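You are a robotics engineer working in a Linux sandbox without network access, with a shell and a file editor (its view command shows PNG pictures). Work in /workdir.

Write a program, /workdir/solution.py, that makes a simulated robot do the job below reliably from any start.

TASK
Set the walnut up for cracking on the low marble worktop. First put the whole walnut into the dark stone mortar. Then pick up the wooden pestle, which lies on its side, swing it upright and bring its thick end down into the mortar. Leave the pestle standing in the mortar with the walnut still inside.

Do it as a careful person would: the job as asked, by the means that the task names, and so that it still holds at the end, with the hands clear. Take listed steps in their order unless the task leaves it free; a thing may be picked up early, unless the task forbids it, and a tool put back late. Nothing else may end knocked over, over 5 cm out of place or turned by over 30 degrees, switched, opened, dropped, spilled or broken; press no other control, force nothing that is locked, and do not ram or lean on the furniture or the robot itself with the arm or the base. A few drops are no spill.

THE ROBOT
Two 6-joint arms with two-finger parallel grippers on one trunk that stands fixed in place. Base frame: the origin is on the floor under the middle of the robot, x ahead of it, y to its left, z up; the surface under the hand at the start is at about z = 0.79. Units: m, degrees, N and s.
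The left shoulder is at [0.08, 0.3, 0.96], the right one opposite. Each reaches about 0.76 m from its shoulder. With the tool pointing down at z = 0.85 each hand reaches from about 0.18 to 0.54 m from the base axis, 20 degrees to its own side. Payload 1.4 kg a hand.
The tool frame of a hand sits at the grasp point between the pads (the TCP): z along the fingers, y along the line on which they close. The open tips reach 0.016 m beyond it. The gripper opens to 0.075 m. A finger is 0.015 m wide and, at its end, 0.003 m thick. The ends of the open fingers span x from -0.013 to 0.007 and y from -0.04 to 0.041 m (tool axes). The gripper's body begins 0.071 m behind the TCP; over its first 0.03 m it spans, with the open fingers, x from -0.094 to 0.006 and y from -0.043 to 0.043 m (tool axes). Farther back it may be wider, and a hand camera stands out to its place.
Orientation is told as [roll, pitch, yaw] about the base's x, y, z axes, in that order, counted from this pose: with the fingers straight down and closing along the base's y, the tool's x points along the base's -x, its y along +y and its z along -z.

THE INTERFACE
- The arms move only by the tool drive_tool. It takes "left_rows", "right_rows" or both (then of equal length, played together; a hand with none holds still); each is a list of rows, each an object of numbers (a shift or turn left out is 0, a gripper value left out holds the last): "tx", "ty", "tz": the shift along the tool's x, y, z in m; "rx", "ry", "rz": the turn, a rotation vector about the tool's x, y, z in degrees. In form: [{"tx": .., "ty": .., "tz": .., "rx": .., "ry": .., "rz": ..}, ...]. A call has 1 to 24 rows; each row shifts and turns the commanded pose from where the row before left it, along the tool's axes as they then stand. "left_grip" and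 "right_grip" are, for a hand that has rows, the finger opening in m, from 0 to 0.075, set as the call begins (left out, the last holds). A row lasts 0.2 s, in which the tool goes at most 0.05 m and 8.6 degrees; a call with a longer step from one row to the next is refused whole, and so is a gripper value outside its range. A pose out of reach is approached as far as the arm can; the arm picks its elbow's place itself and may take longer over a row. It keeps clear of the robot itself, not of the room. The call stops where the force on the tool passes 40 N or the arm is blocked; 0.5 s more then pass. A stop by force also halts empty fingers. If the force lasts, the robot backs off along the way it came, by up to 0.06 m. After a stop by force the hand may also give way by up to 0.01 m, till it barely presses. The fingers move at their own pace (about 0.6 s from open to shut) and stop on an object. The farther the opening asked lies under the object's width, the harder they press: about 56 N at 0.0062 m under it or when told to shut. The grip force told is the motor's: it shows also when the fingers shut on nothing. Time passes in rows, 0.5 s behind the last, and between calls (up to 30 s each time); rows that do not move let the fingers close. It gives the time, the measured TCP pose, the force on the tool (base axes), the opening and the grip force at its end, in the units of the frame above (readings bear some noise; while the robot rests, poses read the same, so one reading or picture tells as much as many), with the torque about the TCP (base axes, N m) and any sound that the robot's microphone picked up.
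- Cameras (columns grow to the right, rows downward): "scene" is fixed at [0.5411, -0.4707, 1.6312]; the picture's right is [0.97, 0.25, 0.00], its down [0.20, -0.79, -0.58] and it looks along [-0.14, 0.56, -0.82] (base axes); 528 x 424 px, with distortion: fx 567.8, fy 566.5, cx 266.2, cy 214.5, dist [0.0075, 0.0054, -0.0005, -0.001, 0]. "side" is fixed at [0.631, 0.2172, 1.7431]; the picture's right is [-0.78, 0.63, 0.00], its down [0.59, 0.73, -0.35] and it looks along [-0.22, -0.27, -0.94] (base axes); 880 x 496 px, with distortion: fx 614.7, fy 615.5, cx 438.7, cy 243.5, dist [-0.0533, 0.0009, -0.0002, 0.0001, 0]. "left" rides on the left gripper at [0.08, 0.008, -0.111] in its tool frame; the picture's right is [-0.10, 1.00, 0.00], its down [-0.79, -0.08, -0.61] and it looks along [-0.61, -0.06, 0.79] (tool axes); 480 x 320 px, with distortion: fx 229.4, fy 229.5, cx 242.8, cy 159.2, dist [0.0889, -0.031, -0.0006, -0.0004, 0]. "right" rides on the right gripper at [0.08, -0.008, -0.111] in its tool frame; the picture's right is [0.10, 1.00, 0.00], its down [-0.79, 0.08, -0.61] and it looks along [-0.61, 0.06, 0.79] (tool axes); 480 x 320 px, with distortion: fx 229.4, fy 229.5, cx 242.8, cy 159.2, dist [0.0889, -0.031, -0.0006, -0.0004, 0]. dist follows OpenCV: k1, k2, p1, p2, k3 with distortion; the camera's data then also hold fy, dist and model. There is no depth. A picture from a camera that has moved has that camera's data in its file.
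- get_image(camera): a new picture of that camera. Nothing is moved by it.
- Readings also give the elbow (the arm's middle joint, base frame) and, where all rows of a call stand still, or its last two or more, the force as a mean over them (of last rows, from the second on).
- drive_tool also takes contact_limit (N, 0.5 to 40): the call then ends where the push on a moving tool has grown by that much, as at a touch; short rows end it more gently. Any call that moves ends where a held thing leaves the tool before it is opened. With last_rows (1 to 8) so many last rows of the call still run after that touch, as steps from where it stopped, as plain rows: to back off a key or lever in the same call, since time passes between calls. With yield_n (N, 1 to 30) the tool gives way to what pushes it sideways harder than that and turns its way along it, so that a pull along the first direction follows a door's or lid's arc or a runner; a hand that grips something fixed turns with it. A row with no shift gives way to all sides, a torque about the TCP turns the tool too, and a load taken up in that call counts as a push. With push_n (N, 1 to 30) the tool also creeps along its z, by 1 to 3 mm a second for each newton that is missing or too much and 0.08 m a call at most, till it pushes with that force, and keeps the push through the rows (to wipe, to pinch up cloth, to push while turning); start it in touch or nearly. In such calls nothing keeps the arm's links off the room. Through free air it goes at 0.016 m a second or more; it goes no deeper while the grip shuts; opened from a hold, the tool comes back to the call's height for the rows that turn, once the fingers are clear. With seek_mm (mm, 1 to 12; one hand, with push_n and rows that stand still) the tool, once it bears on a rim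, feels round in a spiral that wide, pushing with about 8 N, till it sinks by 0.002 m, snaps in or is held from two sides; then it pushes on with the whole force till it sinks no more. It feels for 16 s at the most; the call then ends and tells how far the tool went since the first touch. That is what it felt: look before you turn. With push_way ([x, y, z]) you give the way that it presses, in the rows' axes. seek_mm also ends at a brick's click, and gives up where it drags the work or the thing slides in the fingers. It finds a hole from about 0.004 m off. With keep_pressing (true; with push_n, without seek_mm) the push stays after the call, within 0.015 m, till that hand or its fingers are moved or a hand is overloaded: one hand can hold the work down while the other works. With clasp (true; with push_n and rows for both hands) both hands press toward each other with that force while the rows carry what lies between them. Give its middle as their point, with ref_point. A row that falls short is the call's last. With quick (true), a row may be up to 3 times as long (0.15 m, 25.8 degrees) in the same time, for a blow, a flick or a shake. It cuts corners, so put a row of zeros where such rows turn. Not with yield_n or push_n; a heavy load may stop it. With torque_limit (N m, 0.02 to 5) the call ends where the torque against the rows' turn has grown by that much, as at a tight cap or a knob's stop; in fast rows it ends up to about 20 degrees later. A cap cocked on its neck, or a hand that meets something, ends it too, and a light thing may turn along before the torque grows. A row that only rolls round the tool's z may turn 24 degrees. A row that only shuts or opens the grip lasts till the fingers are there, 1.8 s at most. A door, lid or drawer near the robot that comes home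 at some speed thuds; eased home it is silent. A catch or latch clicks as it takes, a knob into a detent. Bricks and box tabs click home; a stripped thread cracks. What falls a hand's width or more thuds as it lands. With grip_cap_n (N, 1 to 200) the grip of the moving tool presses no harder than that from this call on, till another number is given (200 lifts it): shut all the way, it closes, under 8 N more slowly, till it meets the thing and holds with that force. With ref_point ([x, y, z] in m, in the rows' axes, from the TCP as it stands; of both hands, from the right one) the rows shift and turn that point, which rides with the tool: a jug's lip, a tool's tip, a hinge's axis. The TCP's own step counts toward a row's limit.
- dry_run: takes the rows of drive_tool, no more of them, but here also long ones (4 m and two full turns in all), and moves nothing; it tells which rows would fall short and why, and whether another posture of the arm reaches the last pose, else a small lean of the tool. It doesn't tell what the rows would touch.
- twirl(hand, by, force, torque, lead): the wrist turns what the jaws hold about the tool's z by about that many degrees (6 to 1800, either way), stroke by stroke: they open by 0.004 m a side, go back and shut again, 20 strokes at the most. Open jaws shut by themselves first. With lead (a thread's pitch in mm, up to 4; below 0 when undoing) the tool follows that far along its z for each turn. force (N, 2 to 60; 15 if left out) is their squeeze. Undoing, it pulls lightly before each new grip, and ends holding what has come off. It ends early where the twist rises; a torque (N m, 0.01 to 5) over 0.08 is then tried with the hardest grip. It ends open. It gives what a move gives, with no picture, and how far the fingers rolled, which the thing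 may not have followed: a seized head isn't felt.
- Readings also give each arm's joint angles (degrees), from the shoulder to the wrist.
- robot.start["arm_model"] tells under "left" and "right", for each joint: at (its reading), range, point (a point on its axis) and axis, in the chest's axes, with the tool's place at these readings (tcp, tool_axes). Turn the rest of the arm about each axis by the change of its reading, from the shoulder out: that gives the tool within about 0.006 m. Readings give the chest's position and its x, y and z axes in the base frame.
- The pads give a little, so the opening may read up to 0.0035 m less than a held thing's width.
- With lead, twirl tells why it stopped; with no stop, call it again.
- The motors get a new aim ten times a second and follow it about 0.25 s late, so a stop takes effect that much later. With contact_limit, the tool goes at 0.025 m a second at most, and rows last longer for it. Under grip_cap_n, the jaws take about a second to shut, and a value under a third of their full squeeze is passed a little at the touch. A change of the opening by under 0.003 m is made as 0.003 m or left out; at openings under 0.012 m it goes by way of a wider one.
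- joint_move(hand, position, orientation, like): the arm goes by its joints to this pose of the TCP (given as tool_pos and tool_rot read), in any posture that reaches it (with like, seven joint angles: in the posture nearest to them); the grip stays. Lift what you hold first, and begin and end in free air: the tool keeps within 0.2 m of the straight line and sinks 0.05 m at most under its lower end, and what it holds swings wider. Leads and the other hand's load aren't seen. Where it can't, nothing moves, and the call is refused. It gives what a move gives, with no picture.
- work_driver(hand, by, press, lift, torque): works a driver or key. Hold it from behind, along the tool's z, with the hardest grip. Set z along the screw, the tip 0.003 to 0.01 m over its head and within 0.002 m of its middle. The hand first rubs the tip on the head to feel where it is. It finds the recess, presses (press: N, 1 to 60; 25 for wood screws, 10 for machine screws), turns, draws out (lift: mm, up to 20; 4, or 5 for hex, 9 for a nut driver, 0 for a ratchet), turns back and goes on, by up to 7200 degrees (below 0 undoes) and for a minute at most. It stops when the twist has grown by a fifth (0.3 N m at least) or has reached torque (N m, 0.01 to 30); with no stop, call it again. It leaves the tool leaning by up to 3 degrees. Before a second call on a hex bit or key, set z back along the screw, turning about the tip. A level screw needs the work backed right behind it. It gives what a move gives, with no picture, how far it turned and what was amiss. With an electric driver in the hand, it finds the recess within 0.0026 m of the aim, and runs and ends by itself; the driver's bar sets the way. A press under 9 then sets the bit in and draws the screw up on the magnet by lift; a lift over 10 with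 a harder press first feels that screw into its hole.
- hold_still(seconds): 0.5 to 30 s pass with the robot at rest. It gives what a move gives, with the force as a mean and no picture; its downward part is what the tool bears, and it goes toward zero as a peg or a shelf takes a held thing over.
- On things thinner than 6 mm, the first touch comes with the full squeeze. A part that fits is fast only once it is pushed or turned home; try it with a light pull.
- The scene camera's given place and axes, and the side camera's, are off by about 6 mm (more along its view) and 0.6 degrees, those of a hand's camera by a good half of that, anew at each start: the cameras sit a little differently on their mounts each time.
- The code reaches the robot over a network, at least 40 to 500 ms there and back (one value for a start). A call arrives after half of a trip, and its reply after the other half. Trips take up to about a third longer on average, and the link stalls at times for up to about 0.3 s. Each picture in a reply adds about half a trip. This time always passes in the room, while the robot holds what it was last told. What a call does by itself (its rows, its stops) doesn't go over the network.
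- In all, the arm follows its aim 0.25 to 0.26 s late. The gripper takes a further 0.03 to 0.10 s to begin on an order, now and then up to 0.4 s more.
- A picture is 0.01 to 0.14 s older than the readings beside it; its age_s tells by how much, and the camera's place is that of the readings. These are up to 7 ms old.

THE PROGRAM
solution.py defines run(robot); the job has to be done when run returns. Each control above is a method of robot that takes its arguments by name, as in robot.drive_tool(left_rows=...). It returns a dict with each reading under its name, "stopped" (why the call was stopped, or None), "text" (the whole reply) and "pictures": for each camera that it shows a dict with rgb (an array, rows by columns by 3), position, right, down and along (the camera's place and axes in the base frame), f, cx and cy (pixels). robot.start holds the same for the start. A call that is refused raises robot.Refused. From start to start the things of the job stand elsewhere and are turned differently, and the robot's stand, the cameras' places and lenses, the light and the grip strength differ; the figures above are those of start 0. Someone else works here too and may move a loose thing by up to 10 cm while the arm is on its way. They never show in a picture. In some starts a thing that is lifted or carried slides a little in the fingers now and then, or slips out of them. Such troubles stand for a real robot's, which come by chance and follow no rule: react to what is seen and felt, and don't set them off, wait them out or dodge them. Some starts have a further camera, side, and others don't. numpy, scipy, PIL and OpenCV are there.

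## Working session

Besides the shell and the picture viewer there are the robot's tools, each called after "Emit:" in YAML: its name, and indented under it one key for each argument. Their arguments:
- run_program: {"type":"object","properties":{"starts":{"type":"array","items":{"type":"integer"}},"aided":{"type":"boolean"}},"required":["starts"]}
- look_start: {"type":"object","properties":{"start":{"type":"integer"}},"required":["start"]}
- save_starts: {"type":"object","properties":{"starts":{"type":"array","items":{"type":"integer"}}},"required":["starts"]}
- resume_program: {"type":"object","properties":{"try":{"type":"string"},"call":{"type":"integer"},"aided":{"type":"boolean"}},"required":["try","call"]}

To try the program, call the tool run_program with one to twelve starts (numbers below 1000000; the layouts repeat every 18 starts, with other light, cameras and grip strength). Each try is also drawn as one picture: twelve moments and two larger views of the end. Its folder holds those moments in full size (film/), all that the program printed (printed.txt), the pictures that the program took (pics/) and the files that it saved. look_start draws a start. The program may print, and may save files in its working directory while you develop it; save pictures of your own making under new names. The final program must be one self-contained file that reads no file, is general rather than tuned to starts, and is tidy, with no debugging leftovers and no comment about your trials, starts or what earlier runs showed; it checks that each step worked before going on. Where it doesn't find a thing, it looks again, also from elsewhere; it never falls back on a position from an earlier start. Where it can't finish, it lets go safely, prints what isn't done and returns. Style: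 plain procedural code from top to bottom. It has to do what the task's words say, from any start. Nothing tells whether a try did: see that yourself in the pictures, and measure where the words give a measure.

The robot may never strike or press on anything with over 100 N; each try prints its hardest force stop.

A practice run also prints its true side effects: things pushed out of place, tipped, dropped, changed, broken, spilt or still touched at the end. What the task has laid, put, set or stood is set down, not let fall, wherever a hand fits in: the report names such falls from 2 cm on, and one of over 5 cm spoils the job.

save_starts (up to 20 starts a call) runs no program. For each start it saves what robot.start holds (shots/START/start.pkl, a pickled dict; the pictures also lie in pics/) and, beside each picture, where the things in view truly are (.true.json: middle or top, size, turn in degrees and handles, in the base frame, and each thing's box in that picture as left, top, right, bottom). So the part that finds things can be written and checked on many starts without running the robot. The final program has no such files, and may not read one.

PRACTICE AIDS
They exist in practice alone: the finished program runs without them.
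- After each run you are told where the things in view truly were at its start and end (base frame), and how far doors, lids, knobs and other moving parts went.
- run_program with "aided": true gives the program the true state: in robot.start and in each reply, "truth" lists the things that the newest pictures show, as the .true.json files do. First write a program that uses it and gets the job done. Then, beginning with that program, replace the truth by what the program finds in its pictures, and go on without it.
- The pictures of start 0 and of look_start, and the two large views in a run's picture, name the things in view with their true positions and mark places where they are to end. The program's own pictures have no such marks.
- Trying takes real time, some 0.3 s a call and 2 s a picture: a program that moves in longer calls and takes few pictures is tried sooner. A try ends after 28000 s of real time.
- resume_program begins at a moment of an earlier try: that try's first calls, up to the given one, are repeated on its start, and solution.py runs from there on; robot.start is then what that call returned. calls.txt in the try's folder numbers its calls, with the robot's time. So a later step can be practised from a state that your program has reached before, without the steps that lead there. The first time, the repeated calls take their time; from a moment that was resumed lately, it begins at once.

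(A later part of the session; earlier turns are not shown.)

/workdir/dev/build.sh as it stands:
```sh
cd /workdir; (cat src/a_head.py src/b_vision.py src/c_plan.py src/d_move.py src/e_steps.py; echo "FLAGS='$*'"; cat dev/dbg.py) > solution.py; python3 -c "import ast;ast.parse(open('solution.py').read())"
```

```bash
cd /workdir; sh dev/build.sh noside; tail -c 300 solution.py; grep -c . solution.py
```

```text
        job.reading=job.robot.drive_tool(**{hand+'_rows':[{}]*6,hand+'_grip':g})
                NOTE('TROUBLE DROPPED',n,job.reading[hand+'_tool_pos'],job.reading[hand+'_tool_rot'],job.reading[hand+'_finger_gap'])
                return _drive(job,hand,[{}])
        _drive(job,hand,rows,**options)
1242
```

Emit:
run_program:
  starts: [120600,231301,342002,452703,563404,674104,784805,895506,60308,171010,281711,392414]

```text
start 120600: the program ran to its end; ended at 135 s after 85 calls; force stops 0; side effects: none; picture: runs/017_start120600/film.png
truly, at the start (base frame, m): walnut middle [0.633, -0.116, 0.806], turned 31.0 degrees; stone mortar middle [0.469, 0.004, 0.848], turned -8.0 degrees; pestle middle [0.55, 0.15, 0.807], turned 0.0 degrees; curtain ring middle [0.332, -0.252, 0.7], slid to 0.0 (shut 0.0, open 0.478); pecorino piece middle [0.62, -0.39, 0.825], turned -96.0 degrees; curtain ring middle [0.332, -0.14, 0.7], slid to 0.0 (shut 0.0, open 0.399); pecorino piece middle [0.62, -0.45, 0.825], turned -82.0 degrees; wooden board middle [0.65, -0.42, 0.8], turned -90.0 degrees; dry bread crust middle [0.675, -0.39, 0.825], turned -98.0 degrees; curtain ring middle [0.332, 0.055, 0.7], slid to 0.0 (shut 0.0, open 0.239); dry bread crust middle [0.675, -0.45, 0.825], turned -95.0 degrees; curtain ring middle [0.332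, -0.051, 0.7], slid to 0.0 (shut 0.0, open 0.319)
truly, at the end (base frame, m): walnut middle [0.461, -0.013, 0.836], turned 38.0 degrees; stone mortar middle [0.469, 0.004, 0.848], turned -8.0 degrees; pestle middle [0.507, 0.024, 0.915], turned 149.0 degrees; pecorino piece middle [0.62, -0.39, 0.825], turned -96.0 degrees; pecorino piece middle [0.62, -0.45, 0.825], turned -82.0 degrees; dry bread crust middle [0.675, -0.39, 0.825], turned -98.0 degrees; wooden board middle [0.65, -0.42, 0.8], turned -90.0 degrees; dry bread crust middle [0.675, -0.45, 0.825], turned -95.0 degrees
truly, parts that move: curtain ring slides from 0 (shut) to 478 (open) mm: 0 at the start, 0 to 0 on the way, 0 at the end; curtain ring slides from 0 (shut) to 399 (open) mm: 0 at the start, 0 to 0 on the way, 0 at the end; curtain ring slides from 0 (shut) to 239 (open) mm: 0 at the start, 0 to 0 on the way, 0 at the end; curtain ring slides from 0 (shut) to 319 (open) mm: 0 at the start, 0 to 0 on the way, 0 at the end; curtain ring slides from 0 (shut) to 80 (open) mm: 0 at the start, 0 to 0 on the way, 0 at the end; curtain ring slides from 0 (shut) to 159 (open) mm: 0 at the start, 0 to 0 on the way, 0 at the end
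The walnut is in the mortar and the pestle stands in it.

start 231301: the program ran to its end; ended at 156 s after 84 calls; force stops 0; side effects: none; picture: runs/017_start231301/film.png
truly, at the start (base frame, m): walnut middle [0.649, -0.169, 0.806], turned 45.0 degrees; stone mortar middle [0.67, -0.04, 0.848], turned -70.0 degrees; pestle middle [0.6, 0.15, 0.807], turned 0.0 degrees; curtain ring middle [0.382, 0.318, 0.7], slid to 0.0 (shut 0.0, open 0.08); curtain ring middle [0.382, -0.252, 0.7], slid to 0.0 (shut 0.0, open 0.478); curtain ring middle [0.382, -0.366, 0.7], slid to 0.0 (shut 0.0, open 0.558); curtain ring middle [0.382, 0.176, 0.7], slid to 0.0 (shut 0.0, open 0.159); curtain ring middle [0.382, -0.455, 0.7], slid to 0.0 (shut 0.0, open 0.638); curtain ring middle [0.382, -0.14, 0.7], slid to 0.0 (shut 0.0, open 0.399); pecorino piece middle [0.67, -0.39, 0.825], turned -96.0 degrees; curtain ring middle [0.382, -0.544, 0.7], slid to 0.0 (shut 0.0, open 0.718); curtain ring middle [0.382, 0.055, 0.7], slid to 0.0 (shut 0.0, open 0.239); curtain ring middle [0.382, -0.051, 0.7], slid to 0.0 (shut 0.0, open 0.319); pecorino piece middle [0.67, -0.45, 0.825], turned -82.0 degrees; wooden board middle [0.7, -0.42, 0.8], turned -90.0 degrees; dry bread crust middle [0.725, -0.39, 0.825], turned -98.0 degrees
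truly, at the end (base frame, m): walnut middle [0.686, -0.028, 0.836], turned 9.0 degrees; stone mortar middle [0.67, -0.04, 0.848], turned -70.0 degrees; pestle middle [0.664, -0.081, 0.915], turned 161.0 degrees; curtain ring middle [0.382, -0.252, 0.7], slid to 0.0 (shut 0.0, open 0.478); curtain ring middle [0.382, -0.14, 0.7], slid to 0.0 (shut 0.0, open 0.399); pecorino piece middle [0.67, -0.39, 0.825], turned -96.0 degrees; pecorino piece middle [0.67, -0.45, 0.825], turned -82.0 degrees; curtain ring middle [0.382, -0.051, 0.7], slid to 0.0 (shut 0.0, open 0.319); wooden board middle [0.7, -0.42, 0.8], turned -90.0 degrees; dry bread crust middle [0.725, -0.39, 0.825], turned -98.0 degrees; dry bread crust middle [0.725, -0.45, 0.825], turned -95.0 degrees
truly, parts that move: curtain ring slides from 0 (shut) to 80 (open) mm: 0 at the start, 0 to 0 on the way, 0 at the end; curtain ring slides from 0 (shut) to 478 (open) mm: 0 at the start, 0 to 0 on the way, 0 at the end; curtain ring slides from 0 (shut) to 558 (open) mm: 0 at the start, 0 to 0 on the way, 0 at the end; curtain ring slides from 0 (shut) to 159 (open) mm: 0 at the start, 0 to 0 on the way, 0 at the end; curtain ring slides from 0 (shut) to 638 (open) mm: 0 at the start, 0 to 0 on the way, 0 at the end; curtain ring slides from 0 (shut) to 399 (open) mm: 0 at the start, 0 to 0 on the way, 0 at the end; curtain ring slides from 0 (shut) to 718 (open) mm: 0 at the start, 0 to 0 on the way, 0 at the end; curtain ring slides from 0 (shut) to 239 (open) mm: 0 at the start, 0 to 0 on the way, 0 at the end
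The walnut is in the mortar and the pestle stands in it.

start 342002: the program ran to its end; ended at 280 s after 149 calls; force stops 0; side effects: none; picture: runs/017_start342002/film.png
truly, at the start (base frame, m): walnut middle [0.612, -0.102, 0.806], turned 3.0 degrees; stone mortar middle [0.441, -0.042, 0.848], turned 165.0 degrees; pestle middle [0.55, 0.15, 0.807], turned 0.0 degrees; curtain ring middle [0.332, -0.252, 0.7], slid to 0.0 (shut 0.0, open 0.478); curtain ring middle [0.332, -0.366, 0.7], slid to 0.0 (shut 0.0, open 0.558); curtain ring middle [0.332, -0.14, 0.7], slid to 0.0 (shut 0.0, open 0.399); pecorino piece middle [0.62, -0.45, 0.825], turned -82.0 degrees; wooden board middle [0.65, -0.42, 0.8], turned -90.0 degrees; dry bread crust middle [0.675, -0.39, 0.825], turned -98.0 degrees; curtain ring middle [0.332, -0.544, 0.7], slid to 0.0 (shut 0.0, open 0.718); curtain ring middle [0.332, -0.051, 0.7], slid to 0.0 (shut 0.0, open 0.319); dry bread crust middle [0.675, -0.45, 0.825], turned -95.0 degrees; curtain ring middle [0.332, 0.055, 0.7], slid to 0.0 (shut 0.0, open 0.239); curtain ring middle [0.332, 0.685, 0.87], slid to 0.0 (shut 0.0, open 0.08); curtain ring middle [0.332, -0.699, 0.7], slid to 0.0 (shut 0.0, open 0.797)
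truly, at the end (base frame, m): walnut middle [0.44, -0.022, 0.835], turned 9.0 degrees; stone mortar middle [0.441, -0.042, 0.848], turned 166.0 degrees; pestle middle [0.404, -0.026, 0.91], turned -176.0 degrees; curtain ring middle [0.332, -0.366, 0.7], slid to 0.0 (shut 0.0, open 0.558); pecorino piece middle [0.62, -0.39, 0.825], turned -96.0 degrees; pecorino piece middle [0.62, -0.45, 0.825], turned -82.0 degrees; curtain ring middle [0.332, -0.455, 0.7], slid to 0.0 (shut 0.0, open 0.638); wooden board middle [0.65, -0.42, 0.8], turned -90.0 degrees; dry bread crust middle [0.675, -0.39, 0.825], turned -98.0 degrees; dry bread crust middle [0.675, -0.45, 0.825], turned -95.0 degrees; curtain ring middle [0.332, -0.544, 0.7], slid to 0.0 (shut 0.0, open 0.718); curtain ring middle [0.332, 0.685, 0.87], slid to 0.0 (shut 0.0, open 0.08)
truly, parts that move: curtain ring slides from 0 (shut) to 478 (open) mm: 0 at the start, 0 to 0 on the way, 0 at the end; curtain ring slides from 0 (shut) to 558 (open) mm: 0 at the start, 0 to 0 on the way, 0 at the end; curtain ring slides from 0 (shut) to 399 (open) mm: 0 at the start, 0 to 0 on the way, 0 at the end; curtain ring slides from 0 (shut) to 718 (open) mm: 0 at the start, 0 to 0 on the way, 0 at the end; curtain ring slides from 0 (shut) to 319 (open) mm: 0 at the start, 0 to 0 on the way, 0 at the end; curtain ring slides from 0 (shut) to 239 (open) mm: 0 at the start, 0 to 0 on the way, 0 at the end; curtain ring slides from 0 (shut) to 80 (open) mm: 0 at the start, 0 to 0 on the way, 0 at the end; curtain ring slides from 0 (shut) to 797 (open) mm: 0 at the start, 0 to 0 on the way, 0 at the end
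Trying again: the pestle is no longer where it was seen.
Trying again: the left hand missed the pestle.
The walnut is in the mortar and the pestle stands in it.

start 452703: the program ran to its end; ended at 158 s after 79 calls; force stops 0; side effects: none; picture: runs/017_start452703/film.png
truly, at the start (base frame, m): walnut middle [0.405, -0.116, 0.806], turned 111.0 degrees; stone mortar middle [0.609, -0.066, 0.848], turned -49.0 degrees; pestle middle [0.55, 0.15, 0.807], turned 0.0 degrees; curtain ring middle [0.332, -0.366, 0.7], slid to 0.0 (shut 0.0, open 0.558); curtain ring middle [0.332, 0.176, 0.7], slid to 0.0 (shut 0.0, open 0.159); pecorino piece middle [0.62, -0.39, 0.825], turned -96.0 degrees; curtain ring middle [0.332, -0.455, 0.7], slid to 0.0 (shut 0.0, open 0.638); curtain ring middle [0.332, -0.14, 0.7], slid to 0.0 (shut 0.0, open 0.399); pecorino piece middle [0.62, -0.45, 0.825], turned -82.0 degrees; wooden board middle [0.65, -0.42, 0.8], turned -90.0 degrees; dry bread crust middle [0.675, -0.39, 0.825], turned -98.0 degrees; curtain ring middle [0.332, 0.055, 0.7], slid to 0.0 (shut 0.0, open 0.239); curtain ring middle [0.332, -0.051, 0.7], slid to 0.0 (shut 0.0, open 0.319); dry bread crust middle [0.675, -0.45, 0.825], turned -95.0 degrees; curtain ring middle [0.332, 0.685, 0.87], slid to 0.0 (shut 0.0, open 0.08)
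truly, at the end (base frame, m): walnut middle [0.627, -0.062, 0.836], turned 96.0 degrees; stone mortar middle [0.609, -0.066, 0.848], turned -49.0 degrees; pestle middle [0.573, -0.088, 0.915], turned 125.0 degrees; pecorino piece middle [0.62, -0.39, 0.825], turned -96.0 degrees; curtain ring middle [0.332, -0.366, 0.7], slid to 0.0 (shut 0.0, open 0.558); pecorino piece middle [0.62, -0.45, 0.825], turned -82.0 degrees; curtain ring middle [0.332, -0.455, 0.7], slid to 0.0 (shut 0.0, open 0.638); wooden board middle [0.65, -0.42, 0.8], turned -90.0 degrees; dry bread crust middle [0.675, -0.39, 0.825], turned -98.0 degrees; dry bread crust middle [0.675, -0.45, 0.825], turned -95.0 degrees; curtain ring middle [0.332, 0.685, 0.87], slid to 0.0 (shut 0.0, open 0.08)
truly, parts that move: curtain ring slides from 0 (shut) to 558 (open) mm: 0 at the start, 0 to 0 on the way, 0 at the end; curtain ring slides from 0 (shut) to 159 (open) mm: 0 at the start, 0 to 0 on the way, 0 at the end; curtain ring slides from 0 (shut) to 638 (open) mm: 0 at the start, 0 to 0 on the way, 0 at the end; curtain ring slides from 0 (shut) to 399 (open) mm: 0 at the start, 0 to 0 on the way, 0 at the end; curtain ring slides from 0 (shut) to 239 (open) mm: 0 at the start, 0 to 0 on the way, 0 at the end; curtain ring slides from 0 (shut) to 319 (open) mm: 0 at the start, 0 to 0 on the way, 0 at the end; curtain ring slides from 0 (shut) to 80 (open) mm: 0 at the start, 0 to 0 on the way, 0 at the end; oven door turns from 0 (shut) to 88 (open) degrees: -0 at the start, -0 to -0 on the way, -0 at the end
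The walnut is in the mortar and the pestle stands in it.

start 563404: the program ran to its end; ended at 467 s after 302 calls; force stops 0; side effects: none; picture: runs/017_start563404/film.png
truly, at the start (base frame, m): walnut middle [0.459, -0.133, 0.806], turned -49.0 degrees; stone mortar middle [0.755, 0.024, 0.848], turned -95.0 degrees; pestle middle [0.6, 0.2, 0.807], turned 0.0 degrees; curtain ring middle [0.382, -0.316, 0.7], slid to 0.0 (shut 0.0, open 0.558); curtain ring middle [0.382, 0.368, 0.7], slid to 0.0 (shut 0.0, open 0.08); curtain ring middle [0.382, 0.226, 0.7], slid to 0.0 (shut 0.0, open 0.159); curtain ring middle [0.382, -0.202, 0.7], slid to 0.0 (shut 0.0, open 0.478); curtain ring middle [0.382, -0.405, 0.7], slid to 0.0 (shut 0.0, open 0.638); curtain ring middle [0.382, 0.105, 0.7], slid to 0.0 (shut 0.0, open 0.239); curtain ring middle [0.382, -0.494, 0.7], slid to 0.0 (shut 0.0, open 0.718); curtain ring middle [0.382, -0.09, 0.7], slid to 0.0 (shut 0.0, open 0.399); pecorino piece middle [0.67, -0.34, 0.825], turned -96.0 degrees; pecorino piece middle [0.67, -0.4, 0.825], turned -82.0 degrees; wooden board middle [0.7, -0.37, 0.8], turned -90.0 degrees; dry bread crust middle [0.725, -0.34, 0.825], turned -98.0 degrees; dry bread crust middle [0.725, -0.4, 0.825], turned -95.0 degrees
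truly, at the end (base frame, m): walnut middle [0.767, 0.012, 0.835], turned -63.0 degrees; stone mortar middle [0.755, 0.024, 0.848], turned -95.0 degrees; pestle middle [0.6, 0.2, 0.807], turned 0.0 degrees; curtain ring middle [0.382, -0.316, 0.7], slid to 0.0 (shut 0.0, open 0.558); curtain ring middle [0.382, -0.202, 0.7], slid to 0.0 (shut 0.0, open 0.478); pecorino piece middle [0.67, -0.34, 0.825], turned -96.0 degrees; pecorino piece middle [0.67, -0.4, 0.825], turned -82.0 degrees; curtain ring middle [0.382, -0.09, 0.7], slid to 0.0 (shut 0.0, open 0.399); wooden board middle [0.7, -0.37, 0.8], turned -90.0 degrees; dry bread crust middle [0.725, -0.34, 0.825], turned -98.0 degrees; dry bread crust middle [0.725, -0.4, 0.825], turned -95.0 degrees; curtain ring middle [0.382, -0.001, 0.7], slid to 0.0 (shut 0.0, open 0.319)
truly, parts that move: curtain ring slides from 0 (shut) to 558 (open) mm: 0 at the start, 0 to 0 on the way, 0 at the end; curtain ring slides from 0 (shut) to 80 (open) mm: 0 at the start, 0 to 0 on the way, 0 at the end; curtain ring slides from 0 (shut) to 159 (open) mm: 0 at the start, 0 to 0 on the way, 0 at the end; curtain ring slides from 0 (shut) to 478 (open) mm: 0 at the start, 0 to 0 on the way, 0 at the end; curtain ring slides from 0 (shut) to 638 (open) mm: 0 at the start, 0 to 0 on the way, 0 at the end; curtain ring slides from 0 (shut) to 239 (open) mm: 0 at the start, 0 to 0 on the way, 0 at the end; curtain ring slides from 0 (shut) to 718 (open) mm: 0 at the start, 0 to 0 on the way, 0 at the end; curtain ring slides from 0 (shut) to 399 (open) mm: 0 at the start, 0 to 0 on the way, 0 at the end
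Cannot look from there: the left hand finds no place to look from.
Trying again: the walnut is no longer where it was seen.
Cannot look from there: the left hand finds no place to look from.
Trying again: the walnut is no longer where it was seen.
Cannot look from there: the left hand finds no place to look from.
Trying again: the walnut is no longer where it was seen.
Cannot look from there: the left hand finds no place to look from.
Trying again: the walnut is no longer where it was seen.
Cannot look from there: the left hand finds no place to look from.
Trying again: the walnut is no longer where it was seen.
Cannot look from there: the left hand finds no place to look from.
Trying again: the walnut is no longer where it was seen.
Cannot look from there: the left hand finds no place to look from.
Trying again: the walnut is no longer where it was seen.
Cannot look from there: the left hand finds no place to look from.
Trying again: the walnut is no longer where it was seen.
Cannot look from there: the left hand finds no place to look from.
Trying again: the walnut is no longer where it was seen.
Cannot look from there: the left hand finds no place to look from.
Trying again: the walnut is no longer where it was seen.
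Cannot look from there: the left hand finds no place to look from.
Trying again: the walnut is no longer where it was seen.
Not done: the walnut has not been seen in the mortar, and the pestle has not been stood beside it.

start 674104: the program ran to its end; ended at 129 s after 84 calls; force stops 0; side effects: none; picture: runs/017_start674104/film.png
truly, at the start (base frame, m): walnut middle [0.459, -0.133, 0.806], turned -49.0 degrees; stone mortar middle [0.755, 0.024, 0.848], turned -95.0 degrees; pestle middle [0.6, 0.2, 0.807], turned 0.0 degrees; curtain ring middle [0.382, -0.316, 0.7], slid to 0.0 (shut 0.0, open 0.558); curtain ring middle [0.382, 0.368, 0.7], slid to 0.0 (shut 0.0, open 0.08); curtain ring middle [0.382, 0.226, 0.7], slid to 0.0 (shut 0.0, open 0.159); curtain ring middle [0.382, -0.405, 0.7], slid to 0.0 (shut 0.0, open 0.638); curtain ring middle [0.382, -0.202, 0.7], slid to 0.0 (shut 0.0, open 0.478); curtain ring middle [0.382, -0.494, 0.7], slid to 0.0 (shut 0.0, open 0.718); curtain ring middle [0.382, 0.105, 0.7], slid to 0.0 (shut 0.0, open 0.239); pecorino piece middle [0.67, -0.34, 0.825], turned -96.0 degrees; curtain ring middle [0.382, -0.09, 0.7], slid to 0.0 (shut 0.0, open 0.399); pecorino piece middle [0.67, -0.4, 0.825], turned -82.0 degrees; wooden board middle [0.7, -0.37, 0.8], turned -90.0 degrees; dry bread crust middle [0.725, -0.34, 0.825], turned -98.0 degrees; dry bread crust middle [0.725, -0.4, 0.825], turned -95.0 degrees
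truly, at the end (base frame, m): walnut middle [0.757, 0.036, 0.834], turned 75.0 degrees; stone mortar middle [0.755, 0.024, 0.848], turned -95.0 degrees; pestle middle [0.6, 0.2, 0.807], turned 0.0 degrees; curtain ring middle [0.382, -0.316, 0.7], slid to 0.0 (shut 0.0, open 0.558); curtain ring middle [0.382, -0.405, 0.7], slid to 0.0 (shut 0.0, open 0.638); curtain ring middle [0.382, -0.202, 0.7], slid to 0.0 (shut 0.0, open 0.478); curtain ring middle [0.382, 0.368, 0.7], slid to 0.0 (shut 0.0, open 0.08); curtain ring middle [0.382, 0.226, 0.7], slid to 0.0 (shut 0.0, open 0.159); pecorino piece middle [0.67, -0.34, 0.825], turned -96.0 degrees; pecorino piece middle [0.67, -0.4, 0.825], turned -82.0 degrees; curtain ring middle [0.382, -0.09, 0.7], slid to 0.0 (shut 0.0, open 0.399); wooden board middle [0.7, -0.37, 0.8], turned -90.0 degrees; dry bread crust middle [0.725, -0.34, 0.825], turned -98.0 degrees; dry bread crust middle [0.725, -0.4, 0.825], turned -95.0 degrees; curtain ring middle [0.382, -0.001, 0.7], slid to 0.0 (shut 0.0, open 0.319); curtain ring middle [0.382, 0.735, 0.87], slid to 0.0 (shut 0.0, open 0.08)
truly, parts that move: curtain ring slides from 0 (shut) to 558 (open) mm: 0 at the start, 0 to 0 on the way, 0 at the end; curtain ring slides from 0 (shut) to 80 (open) mm: 0 at the start, 0 to 0 on the way, 0 at the end; curtain ring slides from 0 (shut) to 159 (open) mm: 0 at the start, 0 to 0 on the way, 0 at the end; curtain ring slides from 0 (shut) to 638 (open) mm: 0 at the start, 0 to 0 on the way, 0 at the end; curtain ring slides from 0 (shut) to 478 (open) mm: 0 at the start, 0 to 0 on the way, 0 at the end; curtain ring slides from 0 (shut) to 718 (open) mm: 0 at the start, 0 to 0 on the way, 0 at the end; curtain ring slides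 from 0 (shut) to 239 (open) mm: 0 at the start, 0 to 0 on the way, 0 at the end; curtain ring slides from 0 (shut) to 399 (open) mm: 0 at the start, 0 to 0 on the way, 0 at the end
Trying again: the walnut does not get into the mortar.
Cannot look from there: the left hand finds no place to look from.
Giving up: the walnut is not to be found.
Not done: the walnut has not been seen in the mortar, and the pestle has not been stood beside it.

start 784805: the program ran to its end; ended at 125 s after 82 calls; force stops 0; side effects: none; picture: runs/017_start784805/film.png
truly, at the start (base frame, m): walnut middle [0.408, -0.176, 0.806], turned 10.0 degrees; stone mortar middle [0.616, -0.031, 0.848], turned -144.0 degrees; pestle middle [0.5, 0.1, 0.807], turned 0.0 degrees; pecorino piece middle [0.57, -0.44, 0.825], turned -96.0 degrees; pecorino piece middle [0.57, -0.5, 0.825], turned -82.0 degrees; dry bread crust middle [0.625, -0.44, 0.825], turned -98.0 degrees; wooden board middle [0.6, -0.47, 0.8], turned -90.0 degrees; dry bread crust middle [0.625, -0.5, 0.825], turned -95.0 degrees
truly, at the end (base frame, m): walnut middle [0.608, -0.049, 0.835], turned 138.0 degrees; stone mortar middle [0.616, -0.031, 0.848], turned -144.0 degrees; pestle middle [0.645, -0.001, 0.915], turned 137.0 degrees; pecorino piece middle [0.57, -0.44, 0.825], turned -96.0 degrees; dry bread crust middle [0.625, -0.44, 0.825], turned -98.0 degrees; pecorino piece middle [0.57, -0.5, 0.825], turned -82.0 degrees; wooden board middle [0.6, -0.47, 0.8], turned -90.0 degrees; dry bread crust middle [0.625, -0.5, 0.825], turned -95.0 degrees
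truly, parts that move: oven door turns from 0 (shut) to 88 (open) degrees: -0 at the start, -0 to -0 on the way, -0 at the end
The walnut is in the mortar and the pestle stands in it.

start 895506: the program ran to its end; ended at 149 s after 84 calls; force stops 0; side effects: none; picture: runs/017_start895506/film.png
truly, at the start (base frame, m): walnut middle [0.602, -0.191, 0.806], turned 150.0 degrees; stone mortar middle [0.645, 0.003, 0.848], turned 144.0 degrees; pestle middle [0.55, 0.2, 0.807], turned 0.0 degrees; curtain ring middle [0.332, 0.368, 0.7], slid to 0.0 (shut 0.0, open 0.08); curtain ring middle [0.332, -0.405, 0.7], slid to 0.0 (shut 0.0, open 0.638); pecorino piece middle [0.62, -0.34, 0.825], turned -96.0 degrees; pecorino piece middle [0.62, -0.4, 0.825], turned -82.0 degrees; curtain ring middle [0.332, 0.105, 0.7], slid to 0.0 (shut 0.0, open 0.239); wooden board middle [0.65, -0.37, 0.8], turned -90.0 degrees; curtain ring middle [0.332, -0.09, 0.7], slid to 0.0 (shut 0.0, open 0.399); dry bread crust middle [0.675, -0.34, 0.825], turned -98.0 degrees; dry bread crust middle [0.675, -0.4, 0.825], turned -95.0 degrees; bowl middle [0.665, -0.65, 0.821], turned 103.0 degrees
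truly, at the end (base frame, m): walnut middle [0.664, 0.005, 0.837], turned 157.0 degrees; stone mortar middle [0.645, 0.003, 0.848], turned 144.0 degrees; pestle middle [0.621, -0.012, 0.918], turned 144.0 degrees; pecorino piece middle [0.62, -0.34, 0.825], turned -96.0 degrees; pecorino piece middle [0.62, -0.4, 0.825], turned -82.0 degrees; curtain ring middle [0.332, 0.368, 0.7], slid to 0.0 (shut 0.0, open 0.08); curtain ring middle [0.332, -0.405, 0.7], slid to 0.0 (shut 0.0, open 0.638); wooden board middle [0.65, -0.37, 0.8], turned -90.0 degrees; dry bread crust middle [0.675, -0.34, 0.825], turned -98.0 degrees; dry bread crust middle [0.675, -0.4, 0.825], turned -95.0 degrees
truly, parts that move: curtain ring slides from 0 (shut) to 80 (open) mm: 0 at the start, 0 to 0 on the way, 0 at the end; curtain ring slides from 0 (shut) to 638 (open) mm: 0 at the start, 0 to 0 on the way, 0 at the end; curtain ring slides from 0 (shut) to 239 (open) mm: 0 at the start, 0 to 0 on the way, 0 at the end; curtain ring slides from 0 (shut) to 399 (open) mm: 0 at the start, 0 to 0 on the way, 0 at the end; drum grater drum turns from 0 (shut) to 360 (open) degrees: 0 at the start, 0 to 0 on the way, 0 at the end; oven door turns from 0 (shut) to 88 (open) degrees: -0 at the start, -0 to -0 on the way, -0 at the end
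The walnut is in the mortar and the pestle stands in it.

start 60308: the program ran to its end; ended at 132 s after 79 calls; force stops 0; side effects: none; picture: runs/017_start60308/film.png
truly, at the start (base frame, m): walnut middle [0.443, -0.266, 0.806], turned -55.0 degrees; stone mortar middle [0.472, -0.039, 0.848], turned 103.0 degrees; pestle middle [0.55, 0.1, 0.807], turned 0.0 degrees; curtain ring middle [0.332, -0.302, 0.7], slid to 0.0 (shut 0.0, open 0.478); curtain ring middle [0.332, 0.268, 0.7], slid to 0.0 (shut 0.0, open 0.08); curtain ring middle [0.332, -0.416, 0.7], slid to 0.0 (shut 0.0, open 0.558); curtain ring middle [0.332, -0.19, 0.7], slid to 0.0 (shut 0.0, open 0.399); curtain ring middle [0.332, 0.126, 0.7], slid to 0.0 (shut 0.0, open 0.159); pecorino piece middle [0.62, -0.44, 0.825], turned -96.0 degrees; curtain ring middle [0.332, -0.101, 0.7], slid to 0.0 (shut 0.0, open 0.319); pecorino piece middle [0.62, -0.5, 0.825], turned -82.0 degrees; wooden board middle [0.65, -0.47, 0.8], turned -90.0 degrees; dry bread crust middle [0.675, -0.44, 0.825], turned -98.0 degrees; dry bread crust middle [0.675, -0.5, 0.825], turned -95.0 degrees
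truly, at the end (base frame, m): walnut middle [0.457, -0.05, 0.835], turned -36.0 degrees; stone mortar middle [0.472, -0.039, 0.848], turned 102.0 degrees; pestle middle [0.501, -0.009, 0.915], turned 147.0 degrees; curtain ring middle [0.332, -0.302, 0.7], slid to 0.0 (shut 0.0, open 0.478); curtain ring middle [0.332, 0.268, 0.7], slid to 0.0 (shut 0.0, open 0.08); curtain ring middle [0.332, -0.416, 0.7], slid to 0.0 (shut 0.0, open 0.558); pecorino piece middle [0.62, -0.44, 0.825], turned -96.0 degrees; pecorino piece middle [0.62, -0.5, 0.825], turned -82.0 degrees; dry bread crust middle [0.675, -0.44, 0.825], turned -98.0 degrees; wooden board middle [0.65, -0.47, 0.8], turned -90.0 degrees; dry bread crust middle [0.675, -0.5, 0.825], turned -95.0 degrees
truly, parts that move: curtain ring slides from 0 (shut) to 478 (open) mm: 0 at the start, 0 to 0 on the way, 0 at the end; curtain ring slides from 0 (shut) to 80 (open) mm: 0 at the start, 0 to 0 on the way, 0 at the end; curtain ring slides from 0 (shut) to 558 (open) mm: 0 at the start, 0 to 0 on the way, 0 at the end; curtain ring slides from 0 (shut) to 399 (open) mm: 0 at the start, 0 to 0 on the way, 0 at the end; curtain ring slides from 0 (shut) to 159 (open) mm: 0 at the start, 0 to 0 on the way, 0 at the end; curtain ring slides from 0 (shut) to 319 (open) mm: 0 at the start, 0 to 0 on the way, 0 at the end; curtain ring slides from 0 (shut) to 239 (open) mm: 0 at the start, 0 to 0 on the way, 0 at the end
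The walnut is in the mortar and the pestle stands in it.

start 171010: the program ran to its end; ended at 134 s after 80 calls; force stops 0; side effects: none; picture: runs/017_start171010/film.png
truly, at the start (base frame, m): walnut middle [0.517, -0.13, 0.806], turned 112.0 degrees; stone mortar middle [0.685, -0.109, 0.848], turned -86.0 degrees; pestle middle [0.6, 0.2, 0.807], turned 0.0 degrees; curtain ring middle [0.382, -0.316, 0.7], slid to 0.0 (shut 0.0, open 0.558); curtain ring middle [0.382, 0.368, 0.7], slid to 0.0 (shut 0.0, open 0.08); curtain ring middle [0.382, 0.226, 0.7], slid to 0.0 (shut 0.0, open 0.159); curtain ring middle [0.382, -0.202, 0.7], slid to 0.0 (shut 0.0, open 0.478); curtain ring middle [0.382, -0.405, 0.7], slid to 0.0 (shut 0.0, open 0.638); curtain ring middle [0.382, -0.494, 0.7], slid to 0.0 (shut 0.0, open 0.718); curtain ring middle [0.382, 0.105, 0.7], slid to 0.0 (shut 0.0, open 0.239); curtain ring middle [0.382, -0.09, 0.7], slid to 0.0 (shut 0.0, open 0.399); pecorino piece middle [0.67, -0.34, 0.825], turned -96.0 degrees; pecorino piece middle [0.67, -0.4, 0.825], turned -82.0 degrees; wooden board middle [0.7, -0.37, 0.8], turned -90.0 degrees; dry bread crust middle [0.725, -0.34, 0.825], turned -98.0 degrees; dry bread crust middle [0.725, -0.4, 0.825], turned -95.0 degrees
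truly, at the end (base frame, m): walnut middle [0.704, -0.114, 0.835], turned 98.0 degrees; stone mortar middle [0.685, -0.109, 0.848], turned -86.0 degrees; pestle middle [0.644, -0.11, 0.915], turned 139.0 degrees; pecorino piece middle [0.67, -0.34, 0.825], turned -96.0 degrees; pecorino piece middle [0.67, -0.4, 0.825], turned -82.0 degrees; curtain ring middle [0.382, -0.09, 0.7], slid to 0.0 (shut 0.0, open 0.399); wooden board middle [0.7, -0.37, 0.8], turned -90.0 degrees; dry bread crust middle [0.725, -0.34, 0.825], turned -98.0 degrees; dry bread crust middle [0.725, -0.4, 0.825], turned -95.0 degrees; curtain ring middle [0.382, -0.001, 0.7], slid to 0.0 (shut 0.0, open 0.319)
truly, parts that move: curtain ring slides from 0 (shut) to 558 (open) mm: 0 at the start, 0 to 0 on the way, 0 at the end; curtain ring slides from 0 (shut) to 80 (open) mm: 0 at the start, 0 to 0 on the way, 0 at the end; curtain ring slides from 0 (shut) to 159 (open) mm: 0 at the start, 0 to 0 on the way, 0 at the end; curtain ring slides from 0 (shut) to 478 (open) mm: 0 at the start, 0 to 0 on the way, 0 at the end; curtain ring slides from 0 (shut) to 638 (open) mm: 0 at the start, 0 to 0 on the way, 0 at the end; curtain ring slides from 0 (shut) to 718 (open) mm: 0 at the start, 0 to 0 on the way, 0 at the end; curtain ring slides from 0 (shut) to 239 (open) mm: 0 at the start, 0 to 0 on the way, 0 at the end; curtain ring slides from 0 (shut) to 399 (open) mm: 0 at the start, 0 to 0 on the way, 0 at the end
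The walnut is in the mortar and the pestle stands in it.

start 281711: the program ran to its end; ended at 154 s after 95 calls; force stops 0; side effects: none; picture: runs/017_start281711/film.png
truly, at the start (base frame, m): walnut middle [0.644, -0.238, 0.806], turned -151.0 degrees; stone mortar middle [0.685, -0.032, 0.848], turned -156.0 degrees; pestle middle [0.6, 0.1, 0.807], turned 0.0 degrees; curtain ring middle [0.382, -0.302, 0.7], slid to 0.0 (shut 0.0, open 0.478); curtain ring middle [0.382, 0.268, 0.7], slid to 0.0 (shut 0.0, open 0.08); curtain ring middle [0.382, -0.19, 0.7], slid to 0.0 (shut 0.0, open 0.399); curtain ring middle [0.382, -0.416, 0.7], slid to 0.0 (shut 0.0, open 0.558); curtain ring middle [0.382, 0.126, 0.7], slid to 0.0 (shut 0.0, open 0.159); curtain ring middle [0.382, -0.101, 0.7], slid to 0.0 (shut 0.0, open 0.319); curtain ring middle [0.382, -0.505, 0.7], slid to 0.0 (shut 0.0, open 0.638); pecorino piece middle [0.67, -0.44, 0.825], turned -96.0 degrees; pecorino piece middle [0.67, -0.5, 0.825], turned -82.0 degrees; curtain ring middle [0.382, 0.005, 0.7], slid to 0.0 (shut 0.0, open 0.239); wooden board middle [0.7, -0.47, 0.8], turned -90.0 degrees; dry bread crust middle [0.725, -0.44, 0.825], turned -98.0 degrees; dry bread crust middle [0.725, -0.5, 0.825], turned -95.0 degrees
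truly, at the end (base frame, m): walnut middle [0.678, -0.012, 0.836], turned -124.0 degrees; stone mortar middle [0.685, -0.032, 0.848], turned -156.0 degrees; pestle middle [0.674, -0.071, 0.914], turned -154.0 degrees; curtain ring middle [0.382, -0.19, 0.7], slid to 0.0 (shut 0.0, open 0.399); curtain ring middle [0.382, -0.101, 0.7], slid to 0.0 (shut 0.0, open 0.319); pecorino piece middle [0.67, -0.44, 0.825], turned -96.0 degrees; pecorino piece middle [0.67, -0.5, 0.825], turned -82.0 degrees; dry bread crust middle [0.725, -0.44, 0.825], turned -98.0 degrees; wooden board middle [0.7, -0.47, 0.8], turned -90.0 degrees; curtain ring middle [0.382, 0.005, 0.7], slid to 0.0 (shut 0.0, open 0.239); dry bread crust middle [0.725, -0.5, 0.825], turned -95.0 degrees
truly, parts that move: curtain ring slides from 0 (shut) to 478 (open) mm: 0 at the start, 0 to 0 on the way, 0 at the end; curtain ring slides from 0 (shut) to 80 (open) mm: 0 at the start, 0 to 0 on the way, 0 at the end; curtain ring slides from 0 (shut) to 399 (open) mm: 0 at the start, 0 to 0 on the way, 0 at the end; curtain ring slides from 0 (shut) to 558 (open) mm: 0 at the start, 0 to 0 on the way, 0 at the end; curtain ring slides from 0 (shut) to 159 (open) mm: 0 at the start, 0 to 0 on the way, 0 at the end; curtain ring slides from 0 (shut) to 319 (open) mm: 0 at the start, 0 to 0 on the way, 0 at the end; curtain ring slides from 0 (shut) to 638 (open) mm: 0 at the start, 0 to 0 on the way, 0 at the end; curtain ring slides from 0 (shut) to 239 (open) mm: 0 at the start, 0 to 0 on the way, 0 at the end
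The walnut is in the mortar and the pestle stands in it.

start 392414: the program ran to its end; ended at 343 s after 234 calls; force stops 0; side effects: none; picture: runs/017_start392414/film.png
truly, at the start (base frame, m): walnut middle [0.464, -0.089, 0.806], turned -96.0 degrees; stone mortar middle [0.691, -0.006, 0.848], turned -163.0 degrees; pestle middle [0.6, 0.15, 0.807], turned 0.0 degrees; curtain ring middle [0.382, 0.318, 0.7], slid to 0.0 (shut 0.0, open 0.08); curtain ring middle [0.382, -0.252, 0.7], slid to 0.0 (shut 0.0, open 0.478); curtain ring middle [0.382, -0.366, 0.7], slid to 0.0 (shut 0.0, open 0.558); curtain ring middle [0.382, 0.176, 0.7], slid to 0.0 (shut 0.0, open 0.159); curtain ring middle [0.382, -0.14, 0.7], slid to 0.0 (shut 0.0, open 0.399); curtain ring middle [0.382, -0.455, 0.7], slid to 0.0 (shut 0.0, open 0.638); pecorino piece middle [0.67, -0.39, 0.825], turned -96.0 degrees; curtain ring middle [0.382, 0.055, 0.7], slid to 0.0 (shut 0.0, open 0.239); curtain ring middle [0.382, -0.051, 0.7], slid to 0.0 (shut 0.0, open 0.319); curtain ring middle [0.382, -0.544, 0.7], slid to 0.0 (shut 0.0, open 0.718); pecorino piece middle [0.67, -0.45, 0.825], turned -82.0 degrees; wooden board middle [0.7, -0.42, 0.8], turned -90.0 degrees; dry bread crust middle [0.725, -0.39, 0.825], turned -98.0 degrees
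truly, at the end (base frame, m): walnut middle [0.695, 0.014, 0.837], turned -130.0 degrees; stone mortar middle [0.691, -0.006, 0.848], turned -163.0 degrees; pestle middle [0.697, -0.047, 0.915], turned 164.0 degrees; curtain ring middle [0.382, -0.252, 0.7], slid to 0.0 (shut 0.0, open 0.478); curtain ring middle [0.382, -0.14, 0.7], slid to 0.0 (shut 0.0, open 0.399); pecorino piece middle [0.67, -0.39, 0.825], turned -96.0 degrees; pecorino piece middle [0.67, -0.45, 0.825], turned -82.0 degrees; curtain ring middle [0.382, -0.051, 0.7], slid to 0.0 (shut 0.0, open 0.319); wooden board middle [0.7, -0.42, 0.8], turned -90.0 degrees; dry bread crust middle [0.725, -0.39, 0.825], turned -98.0 degrees; dry bread crust middle [0.725, -0.45, 0.825], turned -95.0 degrees
truly, parts that move: curtain ring slides from 0 (shut) to 80 (open) mm: 0 at the start, 0 to 0 on the way, 0 at the end; curtain ring slides from 0 (shut) to 478 (open) mm: 0 at the start, 0 to 0 on the way, 0 at the end; curtain ring slides from 0 (shut) to 558 (open) mm: 0 at the start, 0 to 0 on the way, 0 at the end; curtain ring slides from 0 (shut) to 159 (open) mm: 0 at the start, 0 to 0 on the way, 0 at the end; curtain ring slides from 0 (shut) to 399 (open) mm: 0 at the start, 0 to 0 on the way, 0 at the end; curtain ring slides from 0 (shut) to 638 (open) mm: 0 at the start, 0 to 0 on the way, 0 at the end; curtain ring slides from 0 (shut) to 239 (open) mm: 0 at the start, 0 to 0 on the way, 0 at the end; curtain ring slides from 0 (shut) to 319 (open) mm: 0 at the start, 0 to 0 on the way, 0 at the end
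Trying again: the walnut does not get into the mortar.
Trying again: the walnut does not get into the mortar.
Trying again: the walnut does not get into the mortar.
Trying again: the walnut does not get into the mortar.
The walnut is in the mortar and the pestle stands in it.
```

```bash
cd /workdir; head -90 runs/017_start563404/trace.txt | cut -c1-210
```

```text
TRUE survey #0
scene #0 mortar [0.7623 0.0213 0.8491] [-0.  0.  1.] q 0.97 seen 1.00 fill 0.99 apart 0.95 strain 0.3 
located False #0 mortar [0.7623 0.0213 0.848 ] [0. 0. 1.] q 0.00 
scene #0 pestle [0.6089 0.1895 0.8065] [-0.99  0.12 -0.03] q 0.70 seen 0.86 fill 0.70 apart 0.98 strain 0.5 
standing? [0.18 0.03] #0 pestle [0.7338 0.0213 0.9176] [-0.09  0.    1.  ] q 0.03 
located False #0 pestle [0.6089 0.1895 0.8065] [-0.99  0.12 -0.03] q 0.00 
scene #0 walnut [ 0.4682 -0.1345  0.8058] [-0.38  0.93  0.  ] q 0.97 seen 1.00 fill 0.85 apart 1.00 strain 0.4 
located False #0 walnut [ 0.4682 -0.1345  0.8055] [-0.38  0.93  0.  ] q 0.00 
  travel 1 -0.052 [0.078 0.131]
    c2 t4 r n8  -> [0.4273, -0.1526, 0.9613] [0.1, -5.6, 21.6] gap 0.0750 F[-0.8, -1.4, -0.5] 
close #1 walnut [ 0.4652 -0.1284  0.8082] [ 0.94 -0.34  0.01] q 0.73 seen 1.00 fill 0.86 apart 0.93 strain 0.6 
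    c4 t6 r n4 {'right_grip': 0.065, 'grip_cap_n': 200} -> [0.4274, -0.1526, 0.9612] [0.1, -5.6, 21.7] gap 0.0650 F[-3.0, -2.6, -1.2] 
  travel 1 -0.01 [0.128 0.036]
    c5 t8 r n7  -> [0.4599, -0.1266, 0.8656] [-0.4, 0.4, -6.2] gap 0.0650 F[-4.5, -1.6, 0.9] 
still? scene 0.000 #2 mortar [0.7624 0.021  0.8495] [-0.  0.  1.] q 0.95 seen 1.00 fill 0.98 apart 0.94 strain 0.2 
follow #3 walnut [ 0.4582 -0.1281  0.8115] [ 0.56 -0.83  0.01] q 0.79 seen 1.00 fill 0.94 apart 1.00 strain 1.0 
    c8 t10 r n4  -> [0.4589, -0.1273, 0.8365] [-0.2, 0.1, -7.2] gap 0.0650 F[4.2, 2.7, 0.1] 
follow #4 walnut [ 0.4552 -0.1279  0.8137] [ 0.42 -0.91  0.01] q 0.96 seen 1.00 fill 0.93 apart 1.00 strain 0.6 
    c10 t11 r n3  -> [0.4535, -0.1287, 0.8151] [-0.3, 0.3, -7.1] gap 0.0650 F[5.2, 1.9, -0.6] 
follow #5 walnut [ 0.453  -0.1274  0.8143] [ 0.45 -0.89  0.01] q 1.00 seen 1.00 fill 0.93 apart 1.00 strain 0.2 
target [ 0.452  -0.1273  0.8203] [ 0.4535 -0.1287  0.8151]
    c12 t14 r n4 {'right_grip': 0.0, 'grip_cap_n': 30} -> [0.453, -0.129, 0.8151] [-0.4, 0.4, -7.2] gap 0.0316 F[0.1, 0.5, 0.3] 
    c13 t16 r n5  -> [0.4649, -0.1245, 0.856] [2.4, -4.5, -7.3] gap 0.0316 F[3.0, 1.6, -1.7] 
held #6 walnut [ 0.4656 -0.1242  0.8536] [ 0.99 -0.13  0.09] q 0.97 seen 0.52 fill 0.92 apart 1.00 strain 0.7 
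load [0.0002 0.     0.0008] [-1.    -0.    -0.007] -> [-0.0004  0.0003  0.0024] [-1.    -0.    -0.007]
  travel 4 -0.004 [0.045 0.019]
    c15 t19 r n13  -> [0.6902, -0.0176, 0.9625] [0.6, -62.0, 23.4] gap 0.0316 F[3.6, 1.4, 1.5] 
    c16 t21 r n3  -> [0.6871, -0.0117, 0.9442] [0.3, -60.2, 24.4] gap 0.0316 F[4.6, 0.7, 1.4] 
close #7 mortar [0.7604 0.0392 0.8601] [-0.08 -0.05  1.  ] q 0.60 seen 0.70 fill 1.00 apart 0.76 strain 2.1 
held #8 walnut [ 0.6914 -0.0094  0.9433] [0.45 0.2  0.87] q 0.96 seen 0.52 fill 0.79 apart 0.32 strain 0.5 
load [-0.0004  0.0003  0.0024] [-1.    -0.    -0.007] -> [-0.0016  0.0003  0.0046] [-1.     0.    -0.007]
release 0.9178564197979868 [0.921, 85.0, -0.015, 0.008, 13.0] [0.7427 0.0303 0.9193]
  travel 2 -0.002 [0.024 0.023]
    c19 t24 r n11  -> [0.7221, 0.0197, 0.9453] [-5.0, -85.1, 30.8] gap 0.0316 F[-1.8, -0.2, 2.2] 
still? right 0.008 #10 mortar [0.7523 0.0392 0.8575] [-0.09 -0.04  1.  ] q 0.59 seen 0.36 fill 1.00 apart 0.79 strain 0.9 
still? scene 0.000 #10 mortar [0.7623 0.0212 0.8494] [-0.  0.  1.] q 0.97 seen 0.82 fill 0.95 apart 0.97 strain 0.2 
    c22 t25 r n3  -> [0.7298, 0.0244, 0.9304] [-2.5, -84.7, 28.4] gap 0.0316 F[-11.0, -5.5, 0.7] 
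    c23 t26 r n2  -> [0.7371, 0.0284, 0.9279] [0.3, -85.3, 25.8] gap 0.0316 F[-13.7, -7.0, 1.4] 
    c24 t27 r n2  -> [0.744, 0.0297, 0.9277] [3.9, -86.4, 22.0] gap 0.0316 F[-16.6, -7.6, 3.0] 
at release
    c25 t29 r n4 {'right_grip': 0.042, 'grip_cap_n': 200} -> [0.7444, 0.0317, 0.9286] [4.1, -86.2, 21.9] gap 0.0416 F[-0.7, 0.0, 2.3] 
    c26 t31 r n5  -> [0.7215, 0.02, 0.9308] [3.4, -82.3, 22.3] gap 0.0416 F[12.1, 6.0, -3.3] 
  travel 3 -0.004 [0.017 0.133]
    c27 t35 r n19  -> [0.4081, -0.2959, 0.9458] [0.0, -11.0, 0.9] gap 0.0416 F[7.1, 0.8, 1.2] 
TRUE survey #11
scene #11 mortar [0.7623 0.0213 0.8491] [-0.  0.  1.] q 0.97 seen 1.00 fill 0.99 apart 0.95 strain 0.3 
located False #11 mortar [0.7623 0.0213 0.848 ] [0. 0. 1.] q 0.00 
scene #11 pestle [0.6101 0.1901 0.8065] [-0.99  0.12 -0.03] q 0.69 seen 0.86 fill 0.72 apart 0.98 strain 0.5 
standing? [ 0.21 -0.01] #11 pestle [0.7234 0.0172 0.9032] [-0.53 -0.06  0.85] q -0.01 
located False #11 pestle [0.6101 0.1901 0.8065] [-0.99  0.12 -0.03] q 0.00 
  travel 1 -0.113 [0.139 0.146]
    c30 t39 r n10  -> [0.4521, -0.1692, 0.9565] [0.1, -5.2, 18.2] gap 0.0416 F[-10.8, -3.5, -3.6] 
from hand none #13
  travel 1 -0.107 [0.15  0.133]
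    c33 t43 r n10  -> [0.4074, -0.2948, 0.9361] [0.1, -9.4, 1.0] gap 0.0416 F[7.4, 0.1, 1.4] 
  travel 1 -0.018 [0.044 0.131]
    c34 t46 l n10  -> [0.4545, 0.1664, 0.9551] [0.0, -5.5, -18.8] gap 0.0750 F[6.4, -1.9, 3.2] 
from hand none #15
  travel 1 -0.028 [0.133 0.054]
    c37 t49 l n10  -> [0.4051, 0.2978, 0.9372] [0.7, -8.8, -0.6] gap 0.0750 F[5.3, -0.3, 1.3] 
  travel 1 -0.103 [0.129 0.139]
    c38 t52 r n10  -> [0.5605, -0.1819, 0.9556] [0.2, -26.1, 12.9] gap 0.0416 F[-6.8, -2.4, -2.2] 
from hand #17 mortar [0.7746 0.0169 0.8651] [-0.04 -0.04  1.  ] q 0.94 seen 0.48 fill 0.99 apart 1.00 strain 1.1 
  travel 1 -0.107 [0.148 0.133]
    c41 t55 r n11  -> [0.4092, -0.2961, 0.9346] [-0.1, -9.3, 1.1] gap 0.0416 F[-1.0, 0.8, -1.2] 
  travel 1 -0.03 [0.056 0.115]
    c42 t58 l n10  -> [0.5574, 0.1831, 0.9533] [0.1, -25.7, -13.1] gap 0.0750 F[-13.4, 2.7, -4.5] 
from hand #19 mortar [0.7548 0.0291 0.8441] [0.03 0.01 1.  ] q 0.72 seen 0.59 fill 1.00 apart 0.76 strain 0.6 
  travel 1 -0.028 [0.123 0.054]
    c45 t62 l n10  -> [0.4104, 0.2978, 0.9363] [0.4, -9.5, -0.9] gap 0.0750 F[7.2, -1.1, 0.4] 
  travel 1 -0.102 [0.128 0.141]
    c46 t64 r n9  -> [0.4863, -0.3871, 0.9537] [0.1, -10.9, -11.4] gap 0.0416 F[-10.9, 3.1, -4.2] 
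from hand none #21
right #22 walnut [ 0.6528 -0.324   0.805 ] [ 0.92 -0.39 -0.  ] q 0.93 seen 0.50 fill 0.84 apart 0.99 strain 0.4 
  travel 1 -0.107 [0.147 0.133]
    c49 t67 r n9  -> [0.4076, -0.2995, 0.9361] [0.6, -9.4, -0.4] gap 0.0416 F[1.5, -0.8, 0.0] 
located False #22 walnut [ 0.6528 -0.324   0.8055] [ 0.92 -0.39  0.  ] q 0.00 
  travel 1 -0.102 [0.129 0.128]
    c50 t71 r n14  -> [0.5702, -0.3161, 0.951] [-0.1, -21.1, -1.7] gap 0.0416 F[-14.8, 0.3, -4.9] 
close none #23
TROUBLE the walnut is no longer where it was seen
  travel 1 -0.107 [0.135 0.133]
    c52 t74 r n13  -> [0.4073, -0.3005, 0.9352] [0.2, -9.2, -0.1] gap 0.0416 F[6.6, -0.6, 0.6] 
TRUE survey #24
scene #24 mortar [0.7624 0.0214 0.849 ] [-0.  0.  1.] q 0.96 seen 1.00 fill 0.99 apart 0.95 strain 0.3 
located False #24 mortar [0.7624 0.0214 0.848 ] [0. 0. 1.] q 0.00 
scene #24 pestle [0.6095 0.1895 0.8066] [-0.99  0.12 -0.03] q 0.73 seen 0.86 fill 0.73 apart 0.98 strain 0.5 
standing? [ 0.21 -0.02] #24 pestle [0.7195 0.0201 0.9058] [-0.46 -0.15  0.87] q -0.02 
located False #24 pestle [0.6095 0.1895 0.8065] [-0.99  0.12 -0.03] q 0.00 
  travel 1 -0.102 [0.128 0.146]
```

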